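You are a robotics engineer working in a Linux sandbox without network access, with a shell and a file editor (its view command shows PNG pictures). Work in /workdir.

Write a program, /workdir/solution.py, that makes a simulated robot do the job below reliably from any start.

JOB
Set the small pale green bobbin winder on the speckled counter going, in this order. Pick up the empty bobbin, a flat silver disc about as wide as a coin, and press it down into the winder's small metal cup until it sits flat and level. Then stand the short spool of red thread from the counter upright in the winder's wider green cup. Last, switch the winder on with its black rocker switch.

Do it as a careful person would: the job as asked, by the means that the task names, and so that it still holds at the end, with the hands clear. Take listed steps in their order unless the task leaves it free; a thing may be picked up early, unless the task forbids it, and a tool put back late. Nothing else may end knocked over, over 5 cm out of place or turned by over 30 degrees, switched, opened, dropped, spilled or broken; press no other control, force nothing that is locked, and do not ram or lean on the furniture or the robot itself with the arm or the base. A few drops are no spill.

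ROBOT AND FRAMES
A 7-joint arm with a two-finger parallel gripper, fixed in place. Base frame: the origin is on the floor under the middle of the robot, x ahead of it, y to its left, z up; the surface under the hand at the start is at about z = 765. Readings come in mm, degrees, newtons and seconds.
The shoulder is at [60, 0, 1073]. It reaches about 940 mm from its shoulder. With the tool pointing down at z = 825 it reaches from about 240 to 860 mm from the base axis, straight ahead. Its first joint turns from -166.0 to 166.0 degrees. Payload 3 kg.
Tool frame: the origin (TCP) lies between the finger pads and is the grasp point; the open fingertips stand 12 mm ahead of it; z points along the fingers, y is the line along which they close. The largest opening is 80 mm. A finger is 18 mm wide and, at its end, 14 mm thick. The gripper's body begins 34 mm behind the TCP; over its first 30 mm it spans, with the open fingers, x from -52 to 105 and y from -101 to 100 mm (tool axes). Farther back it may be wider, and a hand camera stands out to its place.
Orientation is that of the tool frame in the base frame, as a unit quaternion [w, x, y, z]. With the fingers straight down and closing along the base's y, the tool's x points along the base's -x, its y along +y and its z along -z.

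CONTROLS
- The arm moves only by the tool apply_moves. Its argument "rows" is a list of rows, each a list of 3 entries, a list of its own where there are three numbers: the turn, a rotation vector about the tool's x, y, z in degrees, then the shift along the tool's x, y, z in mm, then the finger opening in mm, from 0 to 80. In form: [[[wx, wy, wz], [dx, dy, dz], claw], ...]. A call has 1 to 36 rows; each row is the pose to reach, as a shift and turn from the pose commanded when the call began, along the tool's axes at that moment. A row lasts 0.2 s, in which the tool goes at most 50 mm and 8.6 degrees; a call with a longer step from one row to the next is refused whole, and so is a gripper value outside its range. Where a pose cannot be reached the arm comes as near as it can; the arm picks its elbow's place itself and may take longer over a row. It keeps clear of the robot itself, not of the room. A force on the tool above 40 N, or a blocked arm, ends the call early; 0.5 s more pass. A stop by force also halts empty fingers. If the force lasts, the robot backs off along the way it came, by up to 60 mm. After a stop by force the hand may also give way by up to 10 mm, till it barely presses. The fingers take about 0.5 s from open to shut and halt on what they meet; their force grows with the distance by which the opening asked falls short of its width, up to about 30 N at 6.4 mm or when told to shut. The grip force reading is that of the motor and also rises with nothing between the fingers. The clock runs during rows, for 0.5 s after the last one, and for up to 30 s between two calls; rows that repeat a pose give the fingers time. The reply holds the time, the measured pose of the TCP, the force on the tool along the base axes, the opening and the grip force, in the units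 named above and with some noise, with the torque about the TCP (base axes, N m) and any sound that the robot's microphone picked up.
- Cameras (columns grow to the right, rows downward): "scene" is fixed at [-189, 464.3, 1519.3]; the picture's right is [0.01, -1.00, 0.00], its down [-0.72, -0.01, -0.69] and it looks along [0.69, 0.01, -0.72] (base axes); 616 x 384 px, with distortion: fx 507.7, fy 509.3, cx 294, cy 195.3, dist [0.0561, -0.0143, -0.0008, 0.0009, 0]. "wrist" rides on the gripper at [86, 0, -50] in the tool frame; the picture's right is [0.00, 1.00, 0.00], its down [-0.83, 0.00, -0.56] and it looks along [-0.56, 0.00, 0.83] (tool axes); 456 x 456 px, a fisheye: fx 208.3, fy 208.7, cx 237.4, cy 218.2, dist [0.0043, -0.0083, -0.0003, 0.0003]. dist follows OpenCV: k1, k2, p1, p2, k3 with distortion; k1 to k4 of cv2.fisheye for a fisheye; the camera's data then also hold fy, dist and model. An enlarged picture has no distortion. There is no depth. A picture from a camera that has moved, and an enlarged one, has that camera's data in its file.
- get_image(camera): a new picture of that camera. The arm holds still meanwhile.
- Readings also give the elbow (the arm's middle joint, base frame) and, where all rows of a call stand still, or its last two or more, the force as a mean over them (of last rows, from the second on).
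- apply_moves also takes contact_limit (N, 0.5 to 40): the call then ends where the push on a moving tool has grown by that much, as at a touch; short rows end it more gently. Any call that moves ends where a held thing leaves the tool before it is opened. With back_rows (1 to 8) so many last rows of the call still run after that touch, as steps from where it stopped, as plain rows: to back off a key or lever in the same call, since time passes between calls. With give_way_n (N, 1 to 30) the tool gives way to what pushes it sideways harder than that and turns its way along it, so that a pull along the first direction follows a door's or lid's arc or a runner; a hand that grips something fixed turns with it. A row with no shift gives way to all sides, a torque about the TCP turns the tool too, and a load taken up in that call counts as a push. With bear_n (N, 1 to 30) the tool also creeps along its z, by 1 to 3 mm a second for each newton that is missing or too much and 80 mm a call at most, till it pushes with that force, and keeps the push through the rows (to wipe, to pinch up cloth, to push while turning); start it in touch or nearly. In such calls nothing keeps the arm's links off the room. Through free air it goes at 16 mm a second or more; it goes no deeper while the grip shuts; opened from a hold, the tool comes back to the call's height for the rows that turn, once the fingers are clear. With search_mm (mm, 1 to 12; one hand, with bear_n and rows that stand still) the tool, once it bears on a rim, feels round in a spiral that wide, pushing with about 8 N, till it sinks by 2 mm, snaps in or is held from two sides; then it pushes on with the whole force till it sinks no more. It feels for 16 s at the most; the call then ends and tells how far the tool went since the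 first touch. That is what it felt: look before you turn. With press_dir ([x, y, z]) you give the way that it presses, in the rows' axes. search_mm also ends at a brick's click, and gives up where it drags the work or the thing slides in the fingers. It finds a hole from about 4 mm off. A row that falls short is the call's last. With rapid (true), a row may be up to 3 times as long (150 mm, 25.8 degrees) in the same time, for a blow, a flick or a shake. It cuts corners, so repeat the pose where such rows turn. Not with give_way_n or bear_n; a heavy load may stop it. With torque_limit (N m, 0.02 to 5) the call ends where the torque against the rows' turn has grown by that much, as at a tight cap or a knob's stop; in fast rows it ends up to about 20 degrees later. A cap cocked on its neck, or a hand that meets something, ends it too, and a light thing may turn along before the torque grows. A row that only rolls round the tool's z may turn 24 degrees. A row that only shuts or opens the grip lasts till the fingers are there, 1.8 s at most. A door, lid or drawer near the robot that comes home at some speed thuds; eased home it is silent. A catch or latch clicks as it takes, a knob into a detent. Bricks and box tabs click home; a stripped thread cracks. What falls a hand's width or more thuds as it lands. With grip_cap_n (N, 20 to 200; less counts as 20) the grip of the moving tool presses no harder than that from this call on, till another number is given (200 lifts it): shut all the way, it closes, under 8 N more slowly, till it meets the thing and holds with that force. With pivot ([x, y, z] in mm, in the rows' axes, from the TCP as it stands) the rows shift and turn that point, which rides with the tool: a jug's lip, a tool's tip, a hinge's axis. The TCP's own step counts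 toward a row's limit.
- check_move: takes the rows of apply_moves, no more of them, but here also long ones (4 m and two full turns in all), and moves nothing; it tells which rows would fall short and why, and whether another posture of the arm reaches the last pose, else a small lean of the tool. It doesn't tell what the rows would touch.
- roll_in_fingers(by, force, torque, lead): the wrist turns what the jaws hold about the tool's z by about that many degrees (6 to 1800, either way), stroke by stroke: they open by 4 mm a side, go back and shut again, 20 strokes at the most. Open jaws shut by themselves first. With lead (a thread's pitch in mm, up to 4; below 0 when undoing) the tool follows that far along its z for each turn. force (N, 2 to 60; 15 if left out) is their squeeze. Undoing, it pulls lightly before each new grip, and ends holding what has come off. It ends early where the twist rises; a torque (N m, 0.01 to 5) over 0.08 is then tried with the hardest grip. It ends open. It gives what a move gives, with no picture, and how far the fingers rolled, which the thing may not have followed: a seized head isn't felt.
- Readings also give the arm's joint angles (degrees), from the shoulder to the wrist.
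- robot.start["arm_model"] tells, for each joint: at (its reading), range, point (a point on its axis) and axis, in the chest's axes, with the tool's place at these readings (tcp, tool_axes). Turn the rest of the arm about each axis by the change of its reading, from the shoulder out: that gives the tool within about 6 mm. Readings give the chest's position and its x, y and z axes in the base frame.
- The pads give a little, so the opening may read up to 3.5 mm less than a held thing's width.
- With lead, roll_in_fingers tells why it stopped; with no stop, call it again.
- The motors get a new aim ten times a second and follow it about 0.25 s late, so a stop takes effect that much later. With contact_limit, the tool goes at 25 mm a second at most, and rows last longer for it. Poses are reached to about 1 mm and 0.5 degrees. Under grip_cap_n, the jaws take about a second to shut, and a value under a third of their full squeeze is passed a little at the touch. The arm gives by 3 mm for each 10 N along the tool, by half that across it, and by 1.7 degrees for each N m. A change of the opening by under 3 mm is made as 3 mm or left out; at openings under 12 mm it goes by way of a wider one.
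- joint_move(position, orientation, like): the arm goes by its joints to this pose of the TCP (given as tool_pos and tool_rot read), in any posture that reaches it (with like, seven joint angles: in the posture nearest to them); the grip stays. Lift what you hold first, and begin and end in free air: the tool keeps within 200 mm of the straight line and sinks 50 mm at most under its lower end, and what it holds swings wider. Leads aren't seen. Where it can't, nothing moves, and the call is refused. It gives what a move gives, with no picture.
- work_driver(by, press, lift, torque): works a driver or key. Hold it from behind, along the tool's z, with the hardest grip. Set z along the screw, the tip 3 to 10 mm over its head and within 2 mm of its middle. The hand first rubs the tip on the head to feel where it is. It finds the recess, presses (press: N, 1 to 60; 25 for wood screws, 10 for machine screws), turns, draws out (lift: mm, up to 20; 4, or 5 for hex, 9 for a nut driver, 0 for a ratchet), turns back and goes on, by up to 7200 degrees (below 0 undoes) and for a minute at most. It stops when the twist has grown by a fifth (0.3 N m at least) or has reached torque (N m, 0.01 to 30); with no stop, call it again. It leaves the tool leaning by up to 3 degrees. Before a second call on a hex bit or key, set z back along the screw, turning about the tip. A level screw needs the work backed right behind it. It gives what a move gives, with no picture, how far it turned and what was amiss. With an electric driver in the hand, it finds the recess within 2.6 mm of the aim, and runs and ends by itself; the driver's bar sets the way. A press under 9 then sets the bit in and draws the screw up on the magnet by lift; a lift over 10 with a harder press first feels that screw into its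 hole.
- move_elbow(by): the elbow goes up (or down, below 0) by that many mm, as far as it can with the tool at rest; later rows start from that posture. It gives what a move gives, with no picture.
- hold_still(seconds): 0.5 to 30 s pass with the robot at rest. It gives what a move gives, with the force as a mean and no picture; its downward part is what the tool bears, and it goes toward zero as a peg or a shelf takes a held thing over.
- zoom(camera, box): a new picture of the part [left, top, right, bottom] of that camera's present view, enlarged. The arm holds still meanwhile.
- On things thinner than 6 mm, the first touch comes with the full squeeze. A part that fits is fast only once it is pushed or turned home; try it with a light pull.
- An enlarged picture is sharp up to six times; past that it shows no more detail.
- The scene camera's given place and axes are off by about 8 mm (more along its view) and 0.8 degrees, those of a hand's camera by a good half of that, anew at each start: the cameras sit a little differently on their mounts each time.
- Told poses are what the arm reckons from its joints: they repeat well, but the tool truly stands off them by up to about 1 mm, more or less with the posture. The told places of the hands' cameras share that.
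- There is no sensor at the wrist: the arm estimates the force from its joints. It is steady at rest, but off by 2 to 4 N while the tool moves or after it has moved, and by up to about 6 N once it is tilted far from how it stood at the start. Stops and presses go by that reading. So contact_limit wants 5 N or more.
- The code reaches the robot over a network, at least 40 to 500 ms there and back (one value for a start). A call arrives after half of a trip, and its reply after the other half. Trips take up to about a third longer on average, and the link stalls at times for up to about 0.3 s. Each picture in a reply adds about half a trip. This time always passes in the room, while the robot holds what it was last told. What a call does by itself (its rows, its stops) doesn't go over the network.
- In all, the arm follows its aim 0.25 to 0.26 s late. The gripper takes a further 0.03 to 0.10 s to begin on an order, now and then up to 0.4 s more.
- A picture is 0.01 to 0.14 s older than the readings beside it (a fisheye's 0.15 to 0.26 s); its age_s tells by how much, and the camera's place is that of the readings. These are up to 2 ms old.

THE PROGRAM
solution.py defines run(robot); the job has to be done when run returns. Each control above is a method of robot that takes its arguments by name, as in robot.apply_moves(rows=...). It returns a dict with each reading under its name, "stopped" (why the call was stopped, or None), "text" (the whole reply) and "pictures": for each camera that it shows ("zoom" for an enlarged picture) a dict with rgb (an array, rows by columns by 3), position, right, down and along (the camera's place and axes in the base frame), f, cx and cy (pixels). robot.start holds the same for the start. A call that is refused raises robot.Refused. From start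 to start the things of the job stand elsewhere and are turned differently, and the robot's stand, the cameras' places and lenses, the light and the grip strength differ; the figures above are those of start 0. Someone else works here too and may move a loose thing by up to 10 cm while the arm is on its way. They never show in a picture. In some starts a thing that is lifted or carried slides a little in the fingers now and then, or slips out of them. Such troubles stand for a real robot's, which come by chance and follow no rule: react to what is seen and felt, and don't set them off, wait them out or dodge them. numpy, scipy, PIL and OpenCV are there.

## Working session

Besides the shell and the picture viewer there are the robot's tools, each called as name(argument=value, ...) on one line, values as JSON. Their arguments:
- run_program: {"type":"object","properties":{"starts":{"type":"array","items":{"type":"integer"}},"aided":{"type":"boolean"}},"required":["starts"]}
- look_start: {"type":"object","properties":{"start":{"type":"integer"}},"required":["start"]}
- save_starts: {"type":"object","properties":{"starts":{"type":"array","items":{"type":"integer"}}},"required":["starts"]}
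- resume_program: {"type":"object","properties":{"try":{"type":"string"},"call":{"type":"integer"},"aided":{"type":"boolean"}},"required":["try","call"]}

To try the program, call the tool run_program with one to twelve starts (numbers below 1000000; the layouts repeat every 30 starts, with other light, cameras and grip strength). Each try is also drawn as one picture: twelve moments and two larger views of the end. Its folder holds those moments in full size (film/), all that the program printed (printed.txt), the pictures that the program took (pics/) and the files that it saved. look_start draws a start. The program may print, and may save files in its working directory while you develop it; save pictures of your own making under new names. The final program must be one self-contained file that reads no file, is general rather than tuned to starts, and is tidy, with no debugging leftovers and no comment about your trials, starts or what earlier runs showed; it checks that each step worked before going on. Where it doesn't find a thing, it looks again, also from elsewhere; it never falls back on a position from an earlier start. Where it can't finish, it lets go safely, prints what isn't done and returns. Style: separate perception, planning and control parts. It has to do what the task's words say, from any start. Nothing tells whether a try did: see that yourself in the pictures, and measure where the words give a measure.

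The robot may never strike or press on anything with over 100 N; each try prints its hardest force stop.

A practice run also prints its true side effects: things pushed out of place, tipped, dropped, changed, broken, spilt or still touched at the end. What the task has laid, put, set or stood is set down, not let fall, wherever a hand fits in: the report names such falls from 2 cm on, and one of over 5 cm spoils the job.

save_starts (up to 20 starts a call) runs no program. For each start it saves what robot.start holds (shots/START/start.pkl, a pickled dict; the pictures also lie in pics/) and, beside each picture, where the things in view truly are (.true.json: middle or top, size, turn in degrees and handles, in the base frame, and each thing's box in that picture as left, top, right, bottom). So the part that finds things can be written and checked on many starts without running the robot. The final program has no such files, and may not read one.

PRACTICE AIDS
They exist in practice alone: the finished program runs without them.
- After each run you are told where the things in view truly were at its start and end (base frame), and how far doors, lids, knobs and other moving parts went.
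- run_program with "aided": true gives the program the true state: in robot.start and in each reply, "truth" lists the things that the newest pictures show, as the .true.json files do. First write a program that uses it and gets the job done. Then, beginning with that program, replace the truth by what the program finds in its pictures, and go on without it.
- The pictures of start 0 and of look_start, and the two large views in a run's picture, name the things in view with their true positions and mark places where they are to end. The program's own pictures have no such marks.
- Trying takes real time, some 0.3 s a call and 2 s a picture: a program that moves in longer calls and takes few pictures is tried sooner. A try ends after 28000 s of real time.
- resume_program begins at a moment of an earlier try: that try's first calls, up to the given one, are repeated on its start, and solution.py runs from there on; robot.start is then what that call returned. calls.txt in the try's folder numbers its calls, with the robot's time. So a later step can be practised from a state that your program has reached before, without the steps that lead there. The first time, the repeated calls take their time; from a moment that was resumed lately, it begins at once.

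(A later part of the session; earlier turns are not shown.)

```bash
cd /workdir && cat src/p2a_view.py src/p2b_find.py
```

```text
# ======================================================================================================
# Perception: cameras
# ======================================================================================================

class View:
    """One picture with its camera's geometry.

    mount corrects the camera's given place: three shifts and three turns in its own axes. cast is its tint of grey.
    """

    def __init__(self, picture, mount=(0.0,) * 6, cast=(0.0, 0.0)):
        axes = Rotation.from_matrix(np.column_stack([picture[k] for k in ("right", "down", "along")])).as_matrix()
        self.rgb, self.cast = picture["rgb"], cast
        self.eye, self.axes = picture["position"] + axes @ mount[:3], axes @ turn(mount[3:])
        self.focal = np.array([picture["f"], picture.get("fy", picture["f"])])
        self.middle = np.array([picture["cx"], picture["cy"]])
        self.size = np.array(self.rgb.shape[1::-1])
        self.fisheye = picture.get("model") == "fisheye"
        self.lens = np.asarray(picture.get("dist", (0.0, 0.0)))[:4 if self.fisheye else 2]

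    def stretch(self, radius):
        return np.polyval([*self.lens[::-1], 1.0], radius ** 2)

    def project(self, points):
        local = (points - self.eye) @ self.axes
        off = np.hypot(local[..., 0], local[..., 1]) + 1e-9
        radius = np.arctan2(off, local[..., 2])
        if not self.fisheye:
            radius = np.tan(np.minimum(radius, 1.05))
        return local[..., :2] * (radius * self.stretch(radius) / off)[..., None] * self.focal + self.middle

    def rays(self, pixels):
        flat = (np.asarray(pixels, float) - self.middle) / self.focal
        radius = seen = np.linalg.norm(flat, axis=-1, keepdims=True) + 1e-9
        for _ in range(4):
            radius = seen / self.stretch(radius)
        angle = radius if self.fisheye else np.arctan(radius)
        return np.concatenate([flat * np.sin(angle) / seen, np.cos(angle)], axis=-1) @ self.axes.T

    def on_level(self, pixels, z):
        rays = self.rays(pixels)
        return self.eye + rays * ((z - self.eye[2]) / np.minimum(rays[..., 2:], -1e-3))

    def scale(self, point):
        """Pixels for each mm at that point."""
        return self.focal[0] / np.linalg.norm(point - self.eye)

    def shows(self, points, border=0.0):
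        pixels = self.project(points)
        inside = np.all((pixels >= border) & (pixels <= self.size - 1 - border), axis=-1)
        return inside & (np.linalg.norm(pixels - self.middle, axis=-1) < 222 - border) if self.fisheye else inside

    def sample(self, image, points):
        """The values of an image that matches this picture, where the points appear."""
        pixels = self.project(points).astype(np.float32)
        rows = pixels.reshape(-1, pixels.shape[-2], 2)
        values = np.concatenate([cv2.remap(image, rows[k:k + 30000], None, cv2.INTER_LINEAR)
                                 for k in range(0, len(rows), 30000)])
        return values.reshape(pixels.shape[:-1] + image.shape[2:])

    @cached_property
    def tint(self):
        """Red and blue against green on a log scale, with the camera's cast taken out."""
        logs = np.log(cv2.GaussianBlur(self.rgb.astype(np.float32), (0, 0), 0.7) + 4.0)
        return logs[..., ::2] - logs[..., 1:2] - np.float32(self.cast)

    def grey(self):
        """The tint of the picture's grey and white things."""
        brightest = self.rgb.max(axis=2)
        return np.median(self.tint[(brightest > 60) & (brightest < 245) & (abs(self.tint).max(axis=2) < 0.25)], axis=0)

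    def likeness(self, colour):
        """From 0 to 1, how much each pixel has the colour, given as (tint, tolerance of the hue)."""
        tint, tolerance = np.float32(colour[0]), colour[1]
        along, across = self.tint @ tint / (tint @ tint), self.tint @ (tint[::-1] * (1, -1)) / (tint @ tint)
        pure = np.clip(3.0 - 2.0 * abs(across) / (tolerance * np.maximum(along, 0.3)), 0, 1)
        return (np.clip((along - 0.3) / 0.3, 0, 1) * pure * (self.rgb.max(axis=2) > 22)).astype(np.float32)

    def blobs(self, colour, z):
        """Patches of the colour as (middle, area in mm2), as if they lay level at that height; the largest first."""
        count, _, stats, middles = cv2.connectedComponentsWithStats(np.uint8(self.likeness(colour) > 0.5))
        found = []
        for pixels, middle in zip(stats[1:, cv2.CC_STAT_AREA], middles[1:]):
            if pixels >= 4 and self.rays(middle)[2] < -0.25:
                point, right, down = self.on_level(middle + np.array([(0, 0), (1, 0), (0, 1)]), z)
                found.append((point, pixels * abs(np.cross(right - point, down - point)[2])))
        return sorted(found, key=lambda blob: -blob[1])


# ======================================================================================================
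# Perception: things
# ======================================================================================================

PALE_GREEN, RED, TEAL = ((-0.10, -0.22), 0.4), ((0.65, 0.0), 0.2), ((-0.55, 0.02), 0.15)
PINK, ORANGE = ((0.44, 0.14), 0.2), ((0.45, -0.42), 0.3)


def climb(score, start, steps):
    """The parameters near the start with the highest score, and that score."""
    start, steps = np.asarray(start, float), np.asarray(steps, float)
    result = minimize(lambda x: -score(start + x * steps), np.zeros(len(start)), method="Nelder-Mead",
                      options={"initial_simplex": np.eye(len(start) + 1, len(start), -1), "xatol": 0.02, "fatol": 1e-3})
    return start + result.x * steps, -float(result.fun)


def find_winder(view):
    """The winder's frame and a score (a good one is over 1.3), by its green outline, its rocker and its metal cup."""
    green = cv2.GaussianBlur(view.likeness(PALE_GREEN), (0, 0), 1.0)
    sides = np.linspace(-0.8, 0.8, 5)
    edge = np.vstack([lattice(sides, (-1, 1)), lattice((-1, 1), sides)])
    outlines = [np.column_stack([edge * (WINDER_HALF + grow), np.full(20, z)]) for grow in (-7, 5) for z in (12, 38)]
    marks = [lattice((-4, 4), np.linspace(-34, -16, 5), (52,)), circles(METAL_CUP.at(49), UP, [(0, 9)], 10)[0]]
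    model = np.vstack(outlines + marks)

    def score(places):
        cos, sin = np.cos(np.radians(places[:, 2:])), np.sin(np.radians(places[:, 2:]))
        x, y, z = model.T
        points = np.stack([places[:, :1] + cos * x - sin * y, places[:, 1:2] + sin * x + cos * y,
                           COUNTER_Z + z + 0 * cos], axis=-1)
        seen = view.sample(green, points).reshape(-1, 5, 20)
        inside, outside = seen[:, :2].min(axis=1).mean(axis=1), seen[:, 2:4].min(axis=1).mean(axis=1)
        return (inside - outside) * (2.0 - seen[:, 4].mean(axis=1))

    best = (None, 0.0)
    for middle, _ in [blob for blob in view.blobs(PALE_GREEN, COUNTER_Z + 32) if 3000 < blob[1] < 45000][:4]:
        places = lattice(middle[0] + around(28, 4), middle[1] + around(28, 4), heading(middle) - 90 + around(78, 6))
        place, value = climb(lambda place: score(place[None])[0], places[score(places).argmax()], (3, 3, 4))
        best = max(best, (Frame(place, place[2]), value), key=lambda found: found[1])
    return best


class Edges:
    """Scores how well circles in space lie on the sharp edges of a picture, whatever their contrast."""

    def __init__(self, view, blur=1.4):
        logs = np.log(view.rgb.astype(np.float32) + 12.0)
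        crisp = cv2.GaussianBlur(logs, (0, 0), blur) - cv2.GaussianBlur(logs, (0, 0), 2 * blur)
        gx, gy = cv2.Sobel(crisp, -1, 1, 0), cv2.Sobel(crisp, -1, 0, 1)
        xx, yy, xy = (gx * gx).sum(axis=2), (gy * gy).sum(axis=2), (gx * gy).sum(axis=2)
        floor = 4.0 * np.median((xx + yy)[view.rgb.max(axis=2) > 15]) + 1e-6
        self.view, self.field = view, np.dstack([yy - xx, -2 * xy]) / (xx + yy + floor)[..., None]

    def fit(self, centres, axes, rings, count=40):
        """For each centre and axis, the sum over the rings of the share that runs along an edge.

        The first ring is the rim of a solid disc: what it hides of lower rings doesn't count.
        """
        scores, eye, (top, radius) = [], self.view.eye, rings[0]
        lower = np.array([z < top for z, _ in rings])
        for k in range(0, len(centres), 4000):
            centre, axis = centres[k:k + 4000], axes if axes.ndim == 1 else axes[k:k + 4000]
            points = circles(centre, axis, rings, count)
            pixels = self.view.project(points).astype(np.float32)
            tx, ty = np.moveaxis(np.roll(pixels, 1, axis=2) - np.roll(pixels, -1, axis=2), -1, 0)
            field = cv2.remap(self.field, pixels.reshape(len(pixels), -1, 2), None, cv2.INTER_LINEAR).reshape(pixels.shape)
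            along = (field[..., 0] * (tx * tx - ty * ty) + field[..., 1] * 2 * tx * ty) / (tx * tx + ty * ty + 1e-9)
            disc, rays, normal = (centre + top * axis - eye)[:, None, None], points[:, lower] - eye, axis[..., None, None, :]
            crossing = rays * (disc * normal).sum(axis=3, keepdims=True) / (rays * normal).sum(axis=3, keepdims=True)
            along[:, lower] *= np.linalg.norm(crossing - disc, axis=3) > radius + 0.5
            scores.append(along.mean(axis=2).sum(axis=1))
        return np.concatenate(scores)


def find_level(view, rings, near, reach):
    """The place at the height of near, within reach of it, where level rings fit best, and its score."""
    step = max(1.5 / view.scale(near), reach / 40)
    places = near + lattice(around(reach, step), around(reach, step), (0,))
    rough = places[Edges(view, max(1.4, 0.9 * step * view.scale(near))).fit(places, UP, rings).argmax()]
    edges = Edges(view)
    places = rough + lattice(around(step, step / 4), around(step, step / 4), (0,))
    rough = places[edges.fit(places, UP, rings).argmax()]
    place, score = climb(lambda xy: edges.fit(at_height(xy, near[2])[None], UP, rings, 80)[0], rough[:2], (0.3, 0.3))
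    return at_height(place, near[2]), score


def calibrate(pictures, bench):
    """The correction of the hand camera's mount that makes the counter's speckles agree between the pictures."""
    xs, ys, half = np.arange(-170.0, 190.0), np.arange(-410.0, 150.0), 16
    grid = bench.to_base(lattice(xs, ys, (0,))).reshape(len(xs), len(ys), 3)
    beside_winder = (abs(xs)[:, None] > 80) | (abs(ys) > 70)

    def speckles(view):
        logs = np.log(view.sample(view.rgb, grid).mean(axis=2, dtype=np.float32) + 5.0)
        usable = view.shows(grid, 15) & (view.project(grid)[..., 1] < view.middle[1] + 47) & beside_winder
        usable &= unit(view.eye - grid)[..., 2] > 0.6
        return (cv2.GaussianBlur(logs, (0, 0), 1.2) - cv2.GaussianBlur(logs, (0, 0), 5),
                cv2.erode(np.uint8(usable), np.ones((2 * half + 3,) * 2), borderValue=0))

    def matches(views, reach):
        maps, wide, found = [speckles(view) for view in views], half + reach, []
        spots = lattice(range(wide, len(xs) - wide, 22), range(wide, len(ys) - wide, 22)).astype(int)
        for a, b in itertools.combinations(range(len(views)), 2):
            for i, j in spots[(maps[a][1] & maps[b][1])[tuple(spots.T)] > 0]:
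                likeness = cv2.matchTemplate(maps[b][0][i - wide:i + wide + 1, j - wide:j + wide + 1],
                                             maps[a][0][i - half:i + half + 1, j - half:j + half + 1], cv2.TM_CCOEFF_NORMED)
                peak = np.array(np.unravel_index(likeness.argmax(), likeness.shape))
                if likeness.max() > 0.8 and 0 < peak.min() and peak.max() < 2 * reach:
                    top = likeness[peak[0] - 1:peak[0] + 2, peak[1] - 1:peak[1] + 2]
                    twist = (top[2, 2] + top[0, 0] - top[0, 2] - top[2, 0]) / 4
                    bend = [[top[0, 1] + top[2, 1] - 2 * top[1, 1], twist], [twist, top[1, 0] + top[1, 2] - 2 * top[1, 1]]]
                    shift = peak - reach - np.linalg.solve(bend, [(top[2, 1] - top[0, 1]) / 2, (top[1, 2] - top[1, 0]) / 2])
                    found.append((a, *views[a].project(grid[i, j]),
                                  b, *views[b].project(grid[i, j] + bench.axes[:, :2] @ shift)))
        return np.reshape(found, (-1, 2, 3))

    def mismatch(mount, pairs):
        points = np.zeros(pairs.shape)
        for k, picture in enumerate(pictures):
            mine = pairs[..., 0] == k
            points[mine] = View(picture, mount).on_level(pairs[mine, 1:], COUNTER_Z)
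        return np.r_[(points[:, 0, :2] - points[:, 1, :2]).ravel(), 0.01 * mount]

    mount = np.zeros(6)
    for reach in (22, 3):
        pairs = matches([View(picture, mount) for picture in pictures], reach)
        result = least_squares(mismatch, mount, loss="soft_l1", f_scale=0.3, args=(pairs,))
        mount = result.x
    return mount if len(pairs) >= 30 and np.median(abs(result.fun)) < 0.6 else None
```

```bash
cd /workdir && cat src/p2c_spool.py src/p2d_eyes.py
```

```text
class Thread:
    """Scores how well a spool in space explains the coloured thread and label that a picture shows near a place."""
    THREAD, FLANGE, LABEL, HOLE = 12.4, 4.4, 6.75, 2.8

    def __init__(self, view, near, colour=RED):
        window = np.zeros(view.rgb.shape[:2], np.float32)
        cv2.circle(window, tuple(int(x) for x in view.project(near)), int(48 * view.scale(near)), 1.0, -1)
        self.view, self.seen = view, view.likeness(colour) * window
        self.total = float(self.seen.sum())

    def middle(self, z):
        """Where the coloured patch is, if it lies at that height."""
        moments = cv2.moments(self.seen)
        return self.view.on_level(np.array([moments["m10"], moments["m01"]]) / moments["m00"], z)

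    def overlap(self, centre, axis):
        half, inner = SPOOL.height / 2, SPOOL.height / 2 - self.FLANGE
        ahead = (self.view.eye - centre) @ axis
        end = np.sign(ahead)
        rings = [(-inner, self.THREAD), (inner, self.THREAD), (end * inner, SPOOL.radius - 0.3),
                 (end * half, SPOOL.radius - 0.3), (half, self.LABEL), (half, self.HOLE)]
        pixels = np.int32(16 * self.view.project(circles(centre, axis, rings, 24)).clip(-2000, 2000))
        layers = [(pixels[:2], 1, True), (pixels[2:4], 0, abs(ahead) > inner),
                  (pixels[4], 1, ahead > half), (pixels[5], 0, ahead > half)]
        drawn = np.zeros(self.seen.shape, np.uint8)
        for outline, value, visible in layers:
            if visible:
                cv2.fillConvexPoly(drawn, cv2.convexHull(outline.reshape(-1, 2)), value, shift=4)
        area = cv2.countNonZero(drawn)
        both = cv2.mean(self.seen, drawn)[0] * area
        return both / (area + self.total - both + 1e-6)

    def best(self, place, starts, steps):
        """Fits the parameters that place() turns into a centre and an axis. Returns these and the overlap."""
        def score(x):
            return 10 * self.overlap(*place(x))
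        starts = sorted(starts, key=lambda x: -score(np.array(x, float)))[:6]
        x, _ = max((climb(score, start, steps) for start in starts), key=lambda found: found[1])
        x, value = climb(score, x, np.array(steps) / 2)
        return (*place(x), value / 10)


def standing_spool(view, near, kind, colour):
    """A spool standing on the counter near the place, with its overlap."""
    thread, z = Thread(view, near, colour), COUNTER_Z + kind.height / 2
    if thread.total < 8:
        return None, 0.0
    starts = [thread.middle(z + up)[:2] for up in (0, 10, 20)]
    centre, axis, overlap = thread.best(lambda x: (at_height(x, z), UP), starts, (2, 2))
    return Thing(kind, centre, axis), overlap


def resting_spool(view, near, former_axis):
    """The red spool near the place, in whatever way it rests, or None.

    Only the label tells its ends apart. Where no end shows, it is taken to point as it formerly did.
    """
    standing, overlap = standing_spool(view, near, SPOOL, RED)
    if standing is None:
        return None
    thread, z, headings = Thread(view, near), COUNTER_Z + SPOOL.radius - 0.4, range(0, 360, 30)
    fits = [(standing.centre, UP, overlap),
            thread.best(lambda x: (at_height(x, standing.centre[2]), -UP), [standing.centre[:2]], (2, 2))]
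    if max(fit[2] for fit in fits) < 0.86:
        fits.append(thread.best(lambda x: (at_height(x, z), level(x[2])), [(*thread.middle(z)[:2], h) for h in headings],
                                (2, 2, 8)))
    if max(fit[2] for fit in fits) < 0.86:
        ray, side = unit(thread.middle(z) - view.eye), view.axes[:, 0]

        def anywhere(x):
            return (thread.middle(COUNTER_Z + x[2]) + side * x[0] + np.cross(ray, side) * x[1],
                    turn(level(x[3] + 90) * x[4]) @ UP)
        starts = lattice((0,), (-6, 0, 6), (20, 45, 70), headings, (5, 45, 90, 135, 175))
        centre, axis, overlap = thread.best(anywhere, starts, (2, 2, 6, 12, 12))
        fits.append((centre, axis, overlap - 0.04))
    centre, axis, overlap = max(fits, key=lambda fit: fit[2])
    if axis @ former_axis < 0 and thread.overlap(centre, -axis) > thread.overlap(centre, axis) - 0.006:
        axis = -axis
    return Thing(SPOOL, centre, axis) if overlap > 0.66 and 5 < centre[2] - COUNTER_Z < 100 else None


def spool_in_cup(view, top):
    """The spool standing with its top near that place, told by its top flange and label; or None."""
    place, score = find_level(view, ((0, SPOOL.radius - 0.25), (0, Thread.LABEL), (0, Thread.HOLE)), top, 6)
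    return Thing(SPOOL, place - UP * SPOOL.height / 2, UP) if score > 1.7 else None


FLANGES = ((5.6, 10.15), (-5.0, 10.15))


def is_silver(view, centre):
    """Whether the face of a bobbin there is free of the colours of a spool's label and of the winder."""
    face = circles(centre, UP, [(5.6, radius) for radius in (2, 4, 6, 8)], 12)
    return (np.mean(abs(view.sample(view.tint, face)[..., 0]) > 0.36) < 0.15
            and view.sample(view.likeness(PALE_GREEN), face).mean() < 0.6)


def bobbin_candidates(view, centres):
    """The most bobbin-like of the given centres, as (score, centre)."""
    centres, found = centres[view.shows(centres, 5 * view.scale(centres[0]))], []
    scores = Edges(view).fit(centres, UP, FLANGES, 28) if len(centres) else np.zeros(0)
    for _ in range(5):
        if scores.max(initial=0.0) > 0.55:
            centre = centres[scores.argmax()]
            if is_silver(view, centre):
                found.append((scores.max(), centre))
            scores[np.linalg.norm(centres - centre, axis=1) < 22] = 0.0
    return found


def sharp_rim(view, centre):
    """The share of a bobbin's upper rim there that is a sharp edge with a smooth face inside it."""
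    (top, radius), offsets = FLANGES[0], np.arange(-3.0, 1.01, 0.2)
    logs = cv2.GaussianBlur(np.log(view.rgb.astype(np.float32) + 12.0), (0, 0), 1.0)
    polar = view.sample(logs, circles(centre, UP, [(top, radius + offset) for offset in offsets], 240))
    polar = polar.reshape(len(offsets), -1, 5, 3).mean(axis=2)
    steps, at = np.linalg.norm(polar[2:] - polar[:-2], axis=2), offsets[1:-1]
    return np.mean(steps[abs(at) < 0.5].max(axis=0) > 1.5 * steps[at < -0.9].max(axis=0))


def flat_bobbin(view, near, reach):
    """The bobbin lying flat near the place and at its height, or None."""
    centre, score = find_level(view, FLANGES, near, reach)
    found = score > 0.55 and score + sharp_rim(view, centre) > 1.4 and is_silver(view, centre)
    return Thing(BOBBIN, centre, UP) if found else None


def held_thing(view, pose, expected):
    """A thing between the fingers, which may have slid and swung from where it is expected; None if it isn't seen."""
    ray, side = unit(expected.centre - view.eye), pose.axes[:, 1]
    frame = np.array([np.cross(ray, side), side, ray])

    def place(x):
        swing = np.radians(x[..., 3:])
        return expected.centre + x[..., :3] @ frame, expected.axis * np.cos(swing) + np.cross(side, expected.axis) * np.sin(swing)

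    if expected.kind is SPOOL:
        thread = Thread(view, expected.centre)
        centre, axis, score = thread.best(place, [np.zeros(4)], (1, 1, 1, 2))
        if score < 0.88:
            starts = lattice(around(21, 3), (0,), (-6, 4, 14), around(60, 10))
            centre, axis, score = max((centre, axis, score), thread.best(place, starts, (2, 1, 3, 6)), key=lambda fit: fit[2])
        return Thing(SPOOL, centre, axis) if score > 0.7 else None

    def doubt(x):
        return 0.025 * abs(x[..., 2]) + 0.003 * abs(x[..., 3])

    tries, edges = lattice(around(9, 0.6), around(1.2, 0.6), around(6, 3), around(56, 4)), Edges(view, 2.0)
    rough = Edges(view, 4.0).fit(*place(tries), FLANGES) - doubt(tries)
    fits = [climb(lambda x: edges.fit(*place(x[None]), FLANGES, 80)[0] - doubt(x), start, (0.3, 0.3, 1.5, 2))
            for start in (np.zeros(4), *tries[np.argsort(-rough)[:4]])]
    x, score = max(fits, key=lambda fit: fit[1])
    return Thing(BOBBIN, *place(x)) if score > 0.62 else None


def find_cup(view, winder, cup, reach):
    """The middle of a cup's rim, or None."""
    rings = ((0, cup.outer),) if cup is METAL_CUP else ((0, cup.inner), (0, cup.outer))
    centre, score = find_level(view, rings, winder.to_base(cup.at(cup.rim)), reach)
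    return centre if score > 0.42 * len(rings) else None


def find_landmark(view, colour, z, areas, near):
    """Of the patches with that colour and a fitting area at that height, the one nearest to a place; or None."""
    places = [place for place, area in view.blobs(colour, COUNTER_Z + z) if areas[0] < area < areas[1]]
    return min((place for place in places if apart(place, near) < 380), key=lambda place: apart(place, near), default=None)


def lamp_is_lit(view, winder):
    grey = view.rgb.min(axis=2).astype(np.float32)
    patch = view.sample(grey, winder.to_base(LAMP + lattice(around(9, 0.5), (0,), around(7, 0.5))))
    return np.percentile(patch, 96) > 1.3 * np.median(patch)


class Eyes:
    """Takes pictures and finds the things in them."""

    def __init__(self, robot, arm):
        self.robot, self.arm, self.mount = robot, arm, np.zeros(6)
        self.first, self.first_tool = robot.start["pictures"], arm.measured
        self.casts = {camera: View(picture).grey() for camera, picture in self.first.items()}

    def view(self, picture, camera="wrist"):
        return View(picture, self.mount if camera == "wrist" else np.zeros(6), self.casts[camera])

    def picture(self, camera="wrist"):
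        return self.robot.get_image(camera=camera)["pictures"][camera]

    def look(self, camera="wrist"):
        return self.view(self.picture(camera), camera)

    def lens(self, camera):
        """The camera's geometry as it stands now."""
        picture = dict(self.first[camera])
        if camera == "wrist":
            (p0, axes0), (p, axes) = self.first_tool, self.arm.measured
            picture.update({key: axes @ axes0.T @ picture[key] for key in ("right", "down", "along")})
            picture["position"] = p + axes @ axes0.T @ (picture["position"] - p0)
        return self.view(picture, camera)

    def close_up(self, point, radius, camera="wrist"):
        """An enlarged view of the space within that radius of the point, or None if the camera doesn't see it."""
        lens = self.lens(camera)
        if not lens.shows(point, 6):
            return None
        half = np.clip(radius * lens.scale(point), lens.size[1] / 14, lens.size[1] / 3) * lens.size / lens.size[1]
        middle = np.clip(lens.project(point), half, lens.size - half)
        box = [int(round(x)) for x in (*(middle - half), *(middle + half))]
        return self.view(self.robot.zoom(camera=camera, box=box)["pictures"]["zoom"], camera)

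    def rough_winder(self, camera):
        """The winder's frame to a few cm, or None."""
        winder, score = find_winder(self.look(camera))
        view = self.close_up(winder.to_base((0, 0, 30)), 125, camera) if score > 0.5 else None
        if view is not None:
            winder, score = max((winder, score), find_winder(view), key=lambda found: found[1])
        return winder if score > 1.0 else None

    def exact_winder(self):
        """The winder's frame from its two cups, or None."""
        rough, score = find_winder(self.look())
        view = self.close_up(rough.to_base((0, 0, 50)), 78) if score > 0.9 else None
        if view is None:
            return None
        metal, green = (find_cup(view, rough, cup, 10) for cup in (METAL_CUP, GREEN_CUP))
        span = METAL_CUP.at(0) - GREEN_CUP.at(0)
        if metal is None or green is None or abs(apart(metal, green) - np.linalg.norm(span)) > 2.0:
            return None
        yaw = heading(metal - green) - heading(span)
        return Frame((metal + green - turn(UP * yaw) @ (METAL_CUP.at(0) + GREEN_CUP.at(0))) / 2, yaw)

    def cup(self, winder, cup):
        view = self.close_up(winder.to_base(cup.at(cup.rim)), 34)
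        return view and find_cup(view, winder, cup, 6)

    def standing_spools(self, view, world):
        """The spools that a wide view shows standing on the counter."""
        for kind, colour in ((SPOOL, RED), (TEAL_SPOOL, TEAL)):
            fits = [standing_spool(view, place, kind, colour) for place in self.spool_candidates(view, world, colour)]
            thing, overlap = max(fits, key=lambda fit: fit[1], default=(None, 0.0))
            if overlap > 0.55:
                yield thing

    @staticmethod
    def spool_candidates(view, world, colour=RED):
        places = []
        for place, area in view.blobs(colour, COUNTER_Z + 25):
            if 40 < area < 3500 and world.in_work_area(place) and all(apart(place, other) > 45 for other in places):
                places.append(place)
        return places[:4]

    def inspect(self, kind, near, world, reach=9):
        """A close look for the thing at a place."""
        view = self.close_up(near, 48 if kind is SPOOL else 23 + reach)
        if view is None:
            return None
        if kind is BOBBIN:
            return flat_bobbin(view, at_height(near, world.support(near) + kind.height / 2), reach)
        top = world.winder.to_base(kind.cup.at(kind.cup.floor + kind.height))
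        former_axis = world.things[kind].axis if kind in world.things else UP
        return (apart(near, top) < 25 and spool_in_cup(view, top)) or resting_spool(view, near, former_axis)

    def scan(self, kind, world, middle, reach):
        """Looks for the thing within that reach of a place, from where the hand is.

        The metal cup is left out: from the side, the light on its empty floor looks like a bobbin.
        """
        if kind is SPOOL:
            places = [place for place in self.spool_candidates(self.look(), world) if apart(place, middle) < reach * 1.5]
        else:
            tile, found = 0.32 * (self.lens("wrist").eye[2] - COUNTER_Z), []
            count = int(np.ceil(reach / max(tile, 65.0)))
            ticks = (np.arange(count) * 2 + 1 - count) * reach / count
            for offset in lattice(ticks, ticks, (0,)):
                spot = at_height(middle + world.winder.axes @ offset, COUNTER_Z + 6)
                half = reach / count + 4
                centres = spot + lattice(around(half, 1.1), around(half, 1.1), (0,)) @ world.winder.axes.T
                centres = centres[world.in_work_area(centres) & ~world.at_cup(METAL_CUP, centres)]
                view = self.close_up(centres.mean(axis=0), half + 22) if len(centres) > 500 else None
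                if view is not None:
                    centres[:, 2] = world.support(centres) + kind.height / 2
                    found += bobbin_candidates(view, centres)
            places = [place for _, place in sorted(found, key=lambda candidate: -candidate[0])[:4]]
        return next(filter(None, (self.inspect(kind, place, world) for place in places)), None)

    def load(self, expected):
        """The load as it now sits in the fingers, in the tool's frame, or None."""
        pose = self.arm.measured_pose
        thing = expected.carried_by(pose)
        view = self.close_up(thing.centre, expected.kind.height / 2 + 22)
        thing = view and held_thing(view, pose, thing)
        return thing and thing.seen_from(pose)

    def lamp(self, winder):
        view = self.close_up(winder.to_base(LAMP), 40)
        return view is not None and lamp_is_lit(view, winder)
```

```bash
cd /workdir && cat src/p3_planning.py src/p4_control.py
```

```text
# ======================================================================================================
# Planning
# ======================================================================================================

class Solid:
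    """An upright box in a frame, widened all round by a radius."""

    def __init__(self, frame, xs, ys, zs, radius=0.0):
        self.frame, self.radius = frame, radius
        self.low, self.high = np.array([xs, ys, zs], float).T

    def beside_and_height(self, points):
        local = self.frame.to_local(points)
        x, y = (np.maximum(self.low[k] - local[..., k], local[..., k] - self.high[k]) for k in (0, 1))
        beside = np.hypot(np.maximum(x, 0), np.maximum(y, 0)) + np.minimum(np.maximum(x, y), 0)
        return beside - self.radius, local[..., 2]

    def distance(self, points):
        beside, z = self.beside_and_height(points)
        over = np.maximum(self.low[2] - z, z - self.high[2])
        return np.hypot(np.maximum(beside, 0), np.maximum(over, 0)) + np.minimum(np.maximum(beside, over), 0)

    def lift_to_clear(self, points, reach):
        """How far each point has to rise to be out of that reach of the solid."""
        beside, z = self.beside_and_height(points)
        over = np.sqrt(np.maximum(reach ** 2 - np.maximum(beside, 0) ** 2, 0))
        return np.where((beside < reach) & (z > self.low[2] - over), np.maximum(self.high[2] + over - z, 0), 0)


class World:
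    """What has been seen so far: the winder's frame, the appliances beside it and the loose things."""
    TALLEST = 320.0

    def __init__(self, winder):
        self.winder, self.things, self.appliances = winder, {}, None

    def note(self, kind, thing):
        """Keeps where a thing is; with None, forgets it."""
        self.things.pop(kind, None)
        if thing is not None:
            self.things[kind] = thing

    def place_appliances(self, handwheel, button):
        """The sewing machine is known by its handwheel, the laminator by its button; both stand along the counter."""
        self.appliances = []
        if handwheel is not None:
            at = Frame(handwheel, self.winder.yaw)
            self.appliances += [Solid(at, (-412, -7), (-116, 140), (0, 74)), Solid(at, (-412, -14), (-66, 65), (0, 285)),
                                Solid(at, (-14, 13), (-39, 39), (182, 258)), Solid(at, (-104, -50), (-89, -65), (123, 177)),
                                Solid(at, (-122, -122), (10, 10), (0, 328), 25)]
        if button is not None:
            at = Frame(button, self.winder.yaw)
            self.appliances += [Solid(at, (-22, 298), (-69, 51), (0, 97)), Solid(at, (13, 263), (-269, 251), (0, 34))]

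    def solids(self, *without):
        """Everything to keep off. Until the appliances are placed, so is all space in which they might stand."""
        at, wide = self.winder, (-2000, 2000)
        groups = {
            "counter": [Solid(at, wide, wide, (-500, self.TALLEST if self.appliances is None else 0))],
            "behind the winder": [Solid(at, wide, (190, 900), (0, 900)), Solid(at, wide, (90, 900), (360, 900))],
            "appliances": self.appliances or [],
            "winder": [Solid(at, (-57, 57), (-37, 37), (0, WINDER_TOP), 8), Solid(at, (-7, 7), (-37, -13), (0, 54)),
                       Solid(at, (0, 0), (30, 30), (0, 58), 3),
                       *(Solid(at, (cup.x,) * 2, (cup.y,) * 2, (0, cup.rim), cup.outer) for cup in (METAL_CUP, GREEN_CUP))]}
        for kind, thing in self.things.items():
            along, top = kind.height / 2 * np.hypot(*thing.axis[:2]), thing.surface()[:, 2].max() - COUNTER_Z
            groups[kind] = [Solid(Frame(thing.centre, heading(thing.axis)), (-along, along), (0, 0), (0, top), kind.radius)]
        return [solid for name, group in groups.items() if name not in without for solid in group]

    def at_cup(self, cup, points, reach=22.0):
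        return np.linalg.norm(self.winder.to_local(points)[..., :2] - (cup.x, cup.y), axis=-1) < reach

    def support(self, points):
        """The height at which a small thing comes to rest under each point."""
        on_winder = np.all(abs(self.winder.to_local(points)[..., :2]) < WINDER_HALF, axis=-1)
        return COUNTER_Z + np.select([self.at_cup(METAL_CUP, points, 3.5), self.at_cup(METAL_CUP, points), on_winder],
                                     [METAL_CUP.floor, (METAL_CUP.floor + METAL_CUP.rim) / 2, WINDER_TOP], 0.0)

    def in_work_area(self, points):
        x, y = np.moveaxis(self.winder.to_local(points)[..., :2], -1, 0)
        free = (abs(x) < 400) & (-440 < y) & (y < 130)
        for solid in self.appliances or []:
            if solid.low[2] == 0:
                free &= solid.beside_and_height(points)[0] > 0
        return free

    def seats(self, thing):
        """Whether the thing stands in its cup."""
        kind, cup = thing.kind, thing.kind.cup
        off = self.winder.to_local(thing.foot) - cup.at(cup.floor)
        return thing.tilt < 8 and np.hypot(*off[:2]) < cup.inner - kind.radius + 1.3 and abs(off[2]) < 3.5


def box_balls(xs, ys, zs, spacing=15.0):
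    """Points (balls of no radius) all over the surface of a box."""
    ticks = [np.linspace(a, b, int(np.ceil(abs(b - a) / spacing)) + 1) for a, b in (xs, ys, zs)]
    grid = np.array(list(itertools.product(*ticks)))
    outer = np.any([np.isin(grid[:, k], (t[0], t[-1])) for k, t in enumerate(ticks)], axis=0)
    return np.column_stack([grid[outer], np.zeros(outer.sum())])


HAND_BALLS = np.vstack([
    box_balls((-22, 22), (-101, 101), (-34, -60)), box_balls((-32, 32), (-102, 102), (-62, -104), 22),
    box_balls((-53, -32), (-22, 22), (-48, -96)), box_balls((74, 107), (-15, 15), (-42, -80)),
    [[x, 0, z, 9] for x, z in ((35, -100), (50, -92), (65, -82))],
    [[0, y, -128, 28] for y in (-45, -70)], [[0, y, -115, 12] for y in (55, 75, 92)],
    [[0, 0, z, 48] for z in (-130, -160, -190, -220, -245)]])


def finger_balls(opening):
    half = opening / 2
    return np.vstack([box_balls(xs, (side * half, side * (half + thick)), zs, 9)
                      for side in (-1, 1) for xs, thick, zs in (((-9, 9), 14, (-6, 12)), ((-11, 11), 26, (-34, -14)))])


def tip_drop(pitch):
    """How far the lowest edge of the fingertips hangs under the TCP."""
    return FINGERTIP * np.cos(np.radians(pitch)) + 9.0 * abs(np.sin(np.radians(pitch)))


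def riding(balls, poses):
    """Where balls that ride on the tool are at each pose."""
    return np.array([pose.p + balls[:, :3] @ pose.axes.T for pose in poses])


def gap(balls, poses, solids):
    """For each pose, the least distance from the balls on the tool to the solids."""
    points = riding(balls, poses)
    return np.min([(solid.distance(points) - balls[:, 3]).min(axis=1) for solid in solids], axis=0)


class ArmModel:
    """Predicts the arm's posture along a route, assuming that the joints move as little as they can."""
    FOREARM = np.array([  # across the wrist, along the forearm, radius
        (0, 0, 56), (45, 0, 54), (80, 0, 54), (90, -50, 42), (85, -95, 42), (70, -140, 44), (35, -185, 54),
        (0, -225, 58), (0, -290, 58)], float)
    LEAST_ELBOW_BEND = 48.0

    def __init__(self, start):
        model, chest = start["arm_model"], np.array(start["chest position"])
        self.at, self.limits = np.array(model["at"]), np.array(model["range"])
        self.points, self.joint_axes = np.array(model["point"]) + chest, unit(np.array(model["axis"]))
        self.tcp, self.tool_axes = np.array(model["tcp"]) + chest, np.array(model["tool_axes"]).T
        self.shoulder = self.points[1]
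        self.limits[3, 0] = self.LEAST_ELBOW_BEND

    def forward(self, joints):
        rotation, shift, points, axes = np.eye(3), np.zeros(3), [], []
        for point, axis, angle in zip(self.points, self.joint_axes, joints - self.at):
            points.append(rotation @ point + shift)
            axes.append(rotation @ axis)
            step = turn(axis * angle)
            shift, rotation = shift + rotation @ (point - step @ point), rotation @ step
        return rotation @ self.tcp + shift, rotation @ self.tool_axes, np.array(points), np.array(axes)

    @staticmethod
    def jacobian(tcp, points, axes):
        return np.vstack([np.cross(axes, tcp - points).T / 1000, axes.T])

    def swung(self, joints, pose, third):
        """The posture for the same pose with the elbow swung round until the third joint has that angle."""
        for _ in range(60):
            tcp, _, points, axes = self.forward(joints)
            idle = np.linalg.svd(self.jacobian(tcp, points, axes))[2][-1]
            step = np.clip((third - joints[2]) / (idle[2] + 1e-9), -4.0, 4.0)
            joints = self.follow(joints + idle * step, [pose])[0]
        return joints

    def follow(self, joints, poses):
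        """Returns the last joints, the forearm's balls all along, and the least room to a joint's limit."""
        balls, room = [], np.inf
        for pose in poses:
            target = pose.axes
            for _ in range(2):
                tcp, tool, points, axes = self.forward(joints)
                jacobian = self.jacobian(tcp, points, axes)
                error = np.r_[(pose.p - tcp) / 1000, cv2.Rodrigues(target @ tool.T)[0].ravel()]
                step = jacobian.T @ np.linalg.solve(jacobian @ jacobian.T + 1e-4 * np.eye(6), error)
                joints = joints + np.degrees(step)
            centres = points[5] + self.FOREARM[:, :2] @ axes[[5, 4]]
            balls.append(np.column_stack([centres, self.FOREARM[:, 2]]))
            slack = np.minimum(joints - self.limits[:, 0], self.limits[:, 1] - joints).min()
            room = min(room, slack if np.linalg.norm(error[:3]) < 0.01 else -90.0)
        return joints, np.array(balls), room



# ======================================================================================================
# Control
# ======================================================================================================

class Arm:
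    """Turns hand poses into calls, and keeps track of the pose that the robot was last told."""
    ROW_TIME, ROW_TURN, MOST_ROWS = 0.2, 8.0, 34

    def __init__(self, robot):
        self.robot, self.reading = robot, robot.start
        self.opening = round(self.width)
        self.pose = Pose(self.position, self.joints[0] - self.joints[6] + 180.0)
        self.adopt_reading()

    @property
    def position(self):
        return np.array(self.reading["tool_pos"])

    @property
    def joints(self):
        return np.array(self.reading["joint angles"])

    @property
    def width(self):
        return self.reading["gripper_width"]

    @property
    def measured(self):
        return self.position, Rotation.from_quat(np.roll(self.reading["tool_rot"], -1)).as_matrix()

    @property
    def measured_pose(self):
        p, axes = self.measured
        yaw = self.pose.yaw + wrap(heading(axes[:, 1]) + 90.0 - self.pose.yaw)
        return Pose(p, yaw, float(np.degrees(np.arctan2(axes[:, 2] @ level(yaw), -axes[2, 2]))))

    def holds(self, kind):
        return -4.0 < self.width - 2 * kind.radius < 2.5

    def adopt_reading(self):
        self.pose, self.aim_axes = self.measured_pose, self.measured[1]

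    def send(self, poses, **guards):
        """One call with a row for each pose. Tells whether it ran to its end."""
        rows = [[np.degrees(Rotation.from_matrix(self.aim_axes.T @ pose.axes).as_rotvec()).tolist(),
                 ((pose.p - self.pose.p) @ self.aim_axes).tolist(), float(self.opening)] for pose in poses]
        self.reading = self.robot.apply_moves(rows=rows, **guards)
        stopped = self.reading["stopped"]
        if stopped:
            poses = sorted(steps_through([self.pose, *poses], 0.25, 0.25),
                           key=lambda pose: -np.linalg.norm(pose.p - self.position))
        self.pose, self.aim_axes = poses[-1], poses[-1].axes
        if (stopped and "row's line" not in stopped) or np.linalg.norm(self.pose.p - self.position) > 5.0:
            self.adopt_reading()
        return not stopped

    def follow(self, path, speed=220.0, **guards):
        """Moves through the poses at that speed. Tells whether it got to the last."""
        fine = steps_through([self.pose, *path], 1.0, 0.4)
        rows, last = [], self.pose
        for pose, after in zip(fine, fine[1:]):
            if (np.linalg.norm(after.p - last.p) > speed * self.ROW_TIME
                    or np.hypot(after.yaw - last.yaw, after.pitch - last.pitch) > self.ROW_TURN):
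                rows.append(pose)
                last = pose
        rows.append(fine[-1])
        while rows:
            count = next((k for k, pose in enumerate(rows) if k >= self.MOST_ROWS or abs(pose.yaw - self.pose.yaw) > 150),
                         len(rows))
            chunk, rows = rows[:count], rows[count:]
            if not self.send(chunk if rows else chunk + chunk[-1:], **guards):
                return False
        return np.linalg.norm(path[-1].p - self.position) < 5.0

    def swing_elbow(self, joints):
        """Takes the posture nearest to these joint angles; the hand comes back to where it is."""
        self.reading = self.robot.joint_move(position=self.reading["tool_pos"], orientation=self.reading["tool_rot"],
                                             like=joints.tolist())
        self.adopt_reading()

    def rise(self, by, speed=120.0):
        return self.follow([self.pose.shifted(UP * by)], speed)

    def touch_down(self, z, force):
        """Lowers the hand slowly until it pushes with about that force or has reached that height."""
        self.follow([replace(self.pose, p=at_height(self.pose.p, z))], 10.0, contact_limit=force)

    def grip(self, opening):
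        self.opening = opening
        self.send([self.pose] * 3)
```

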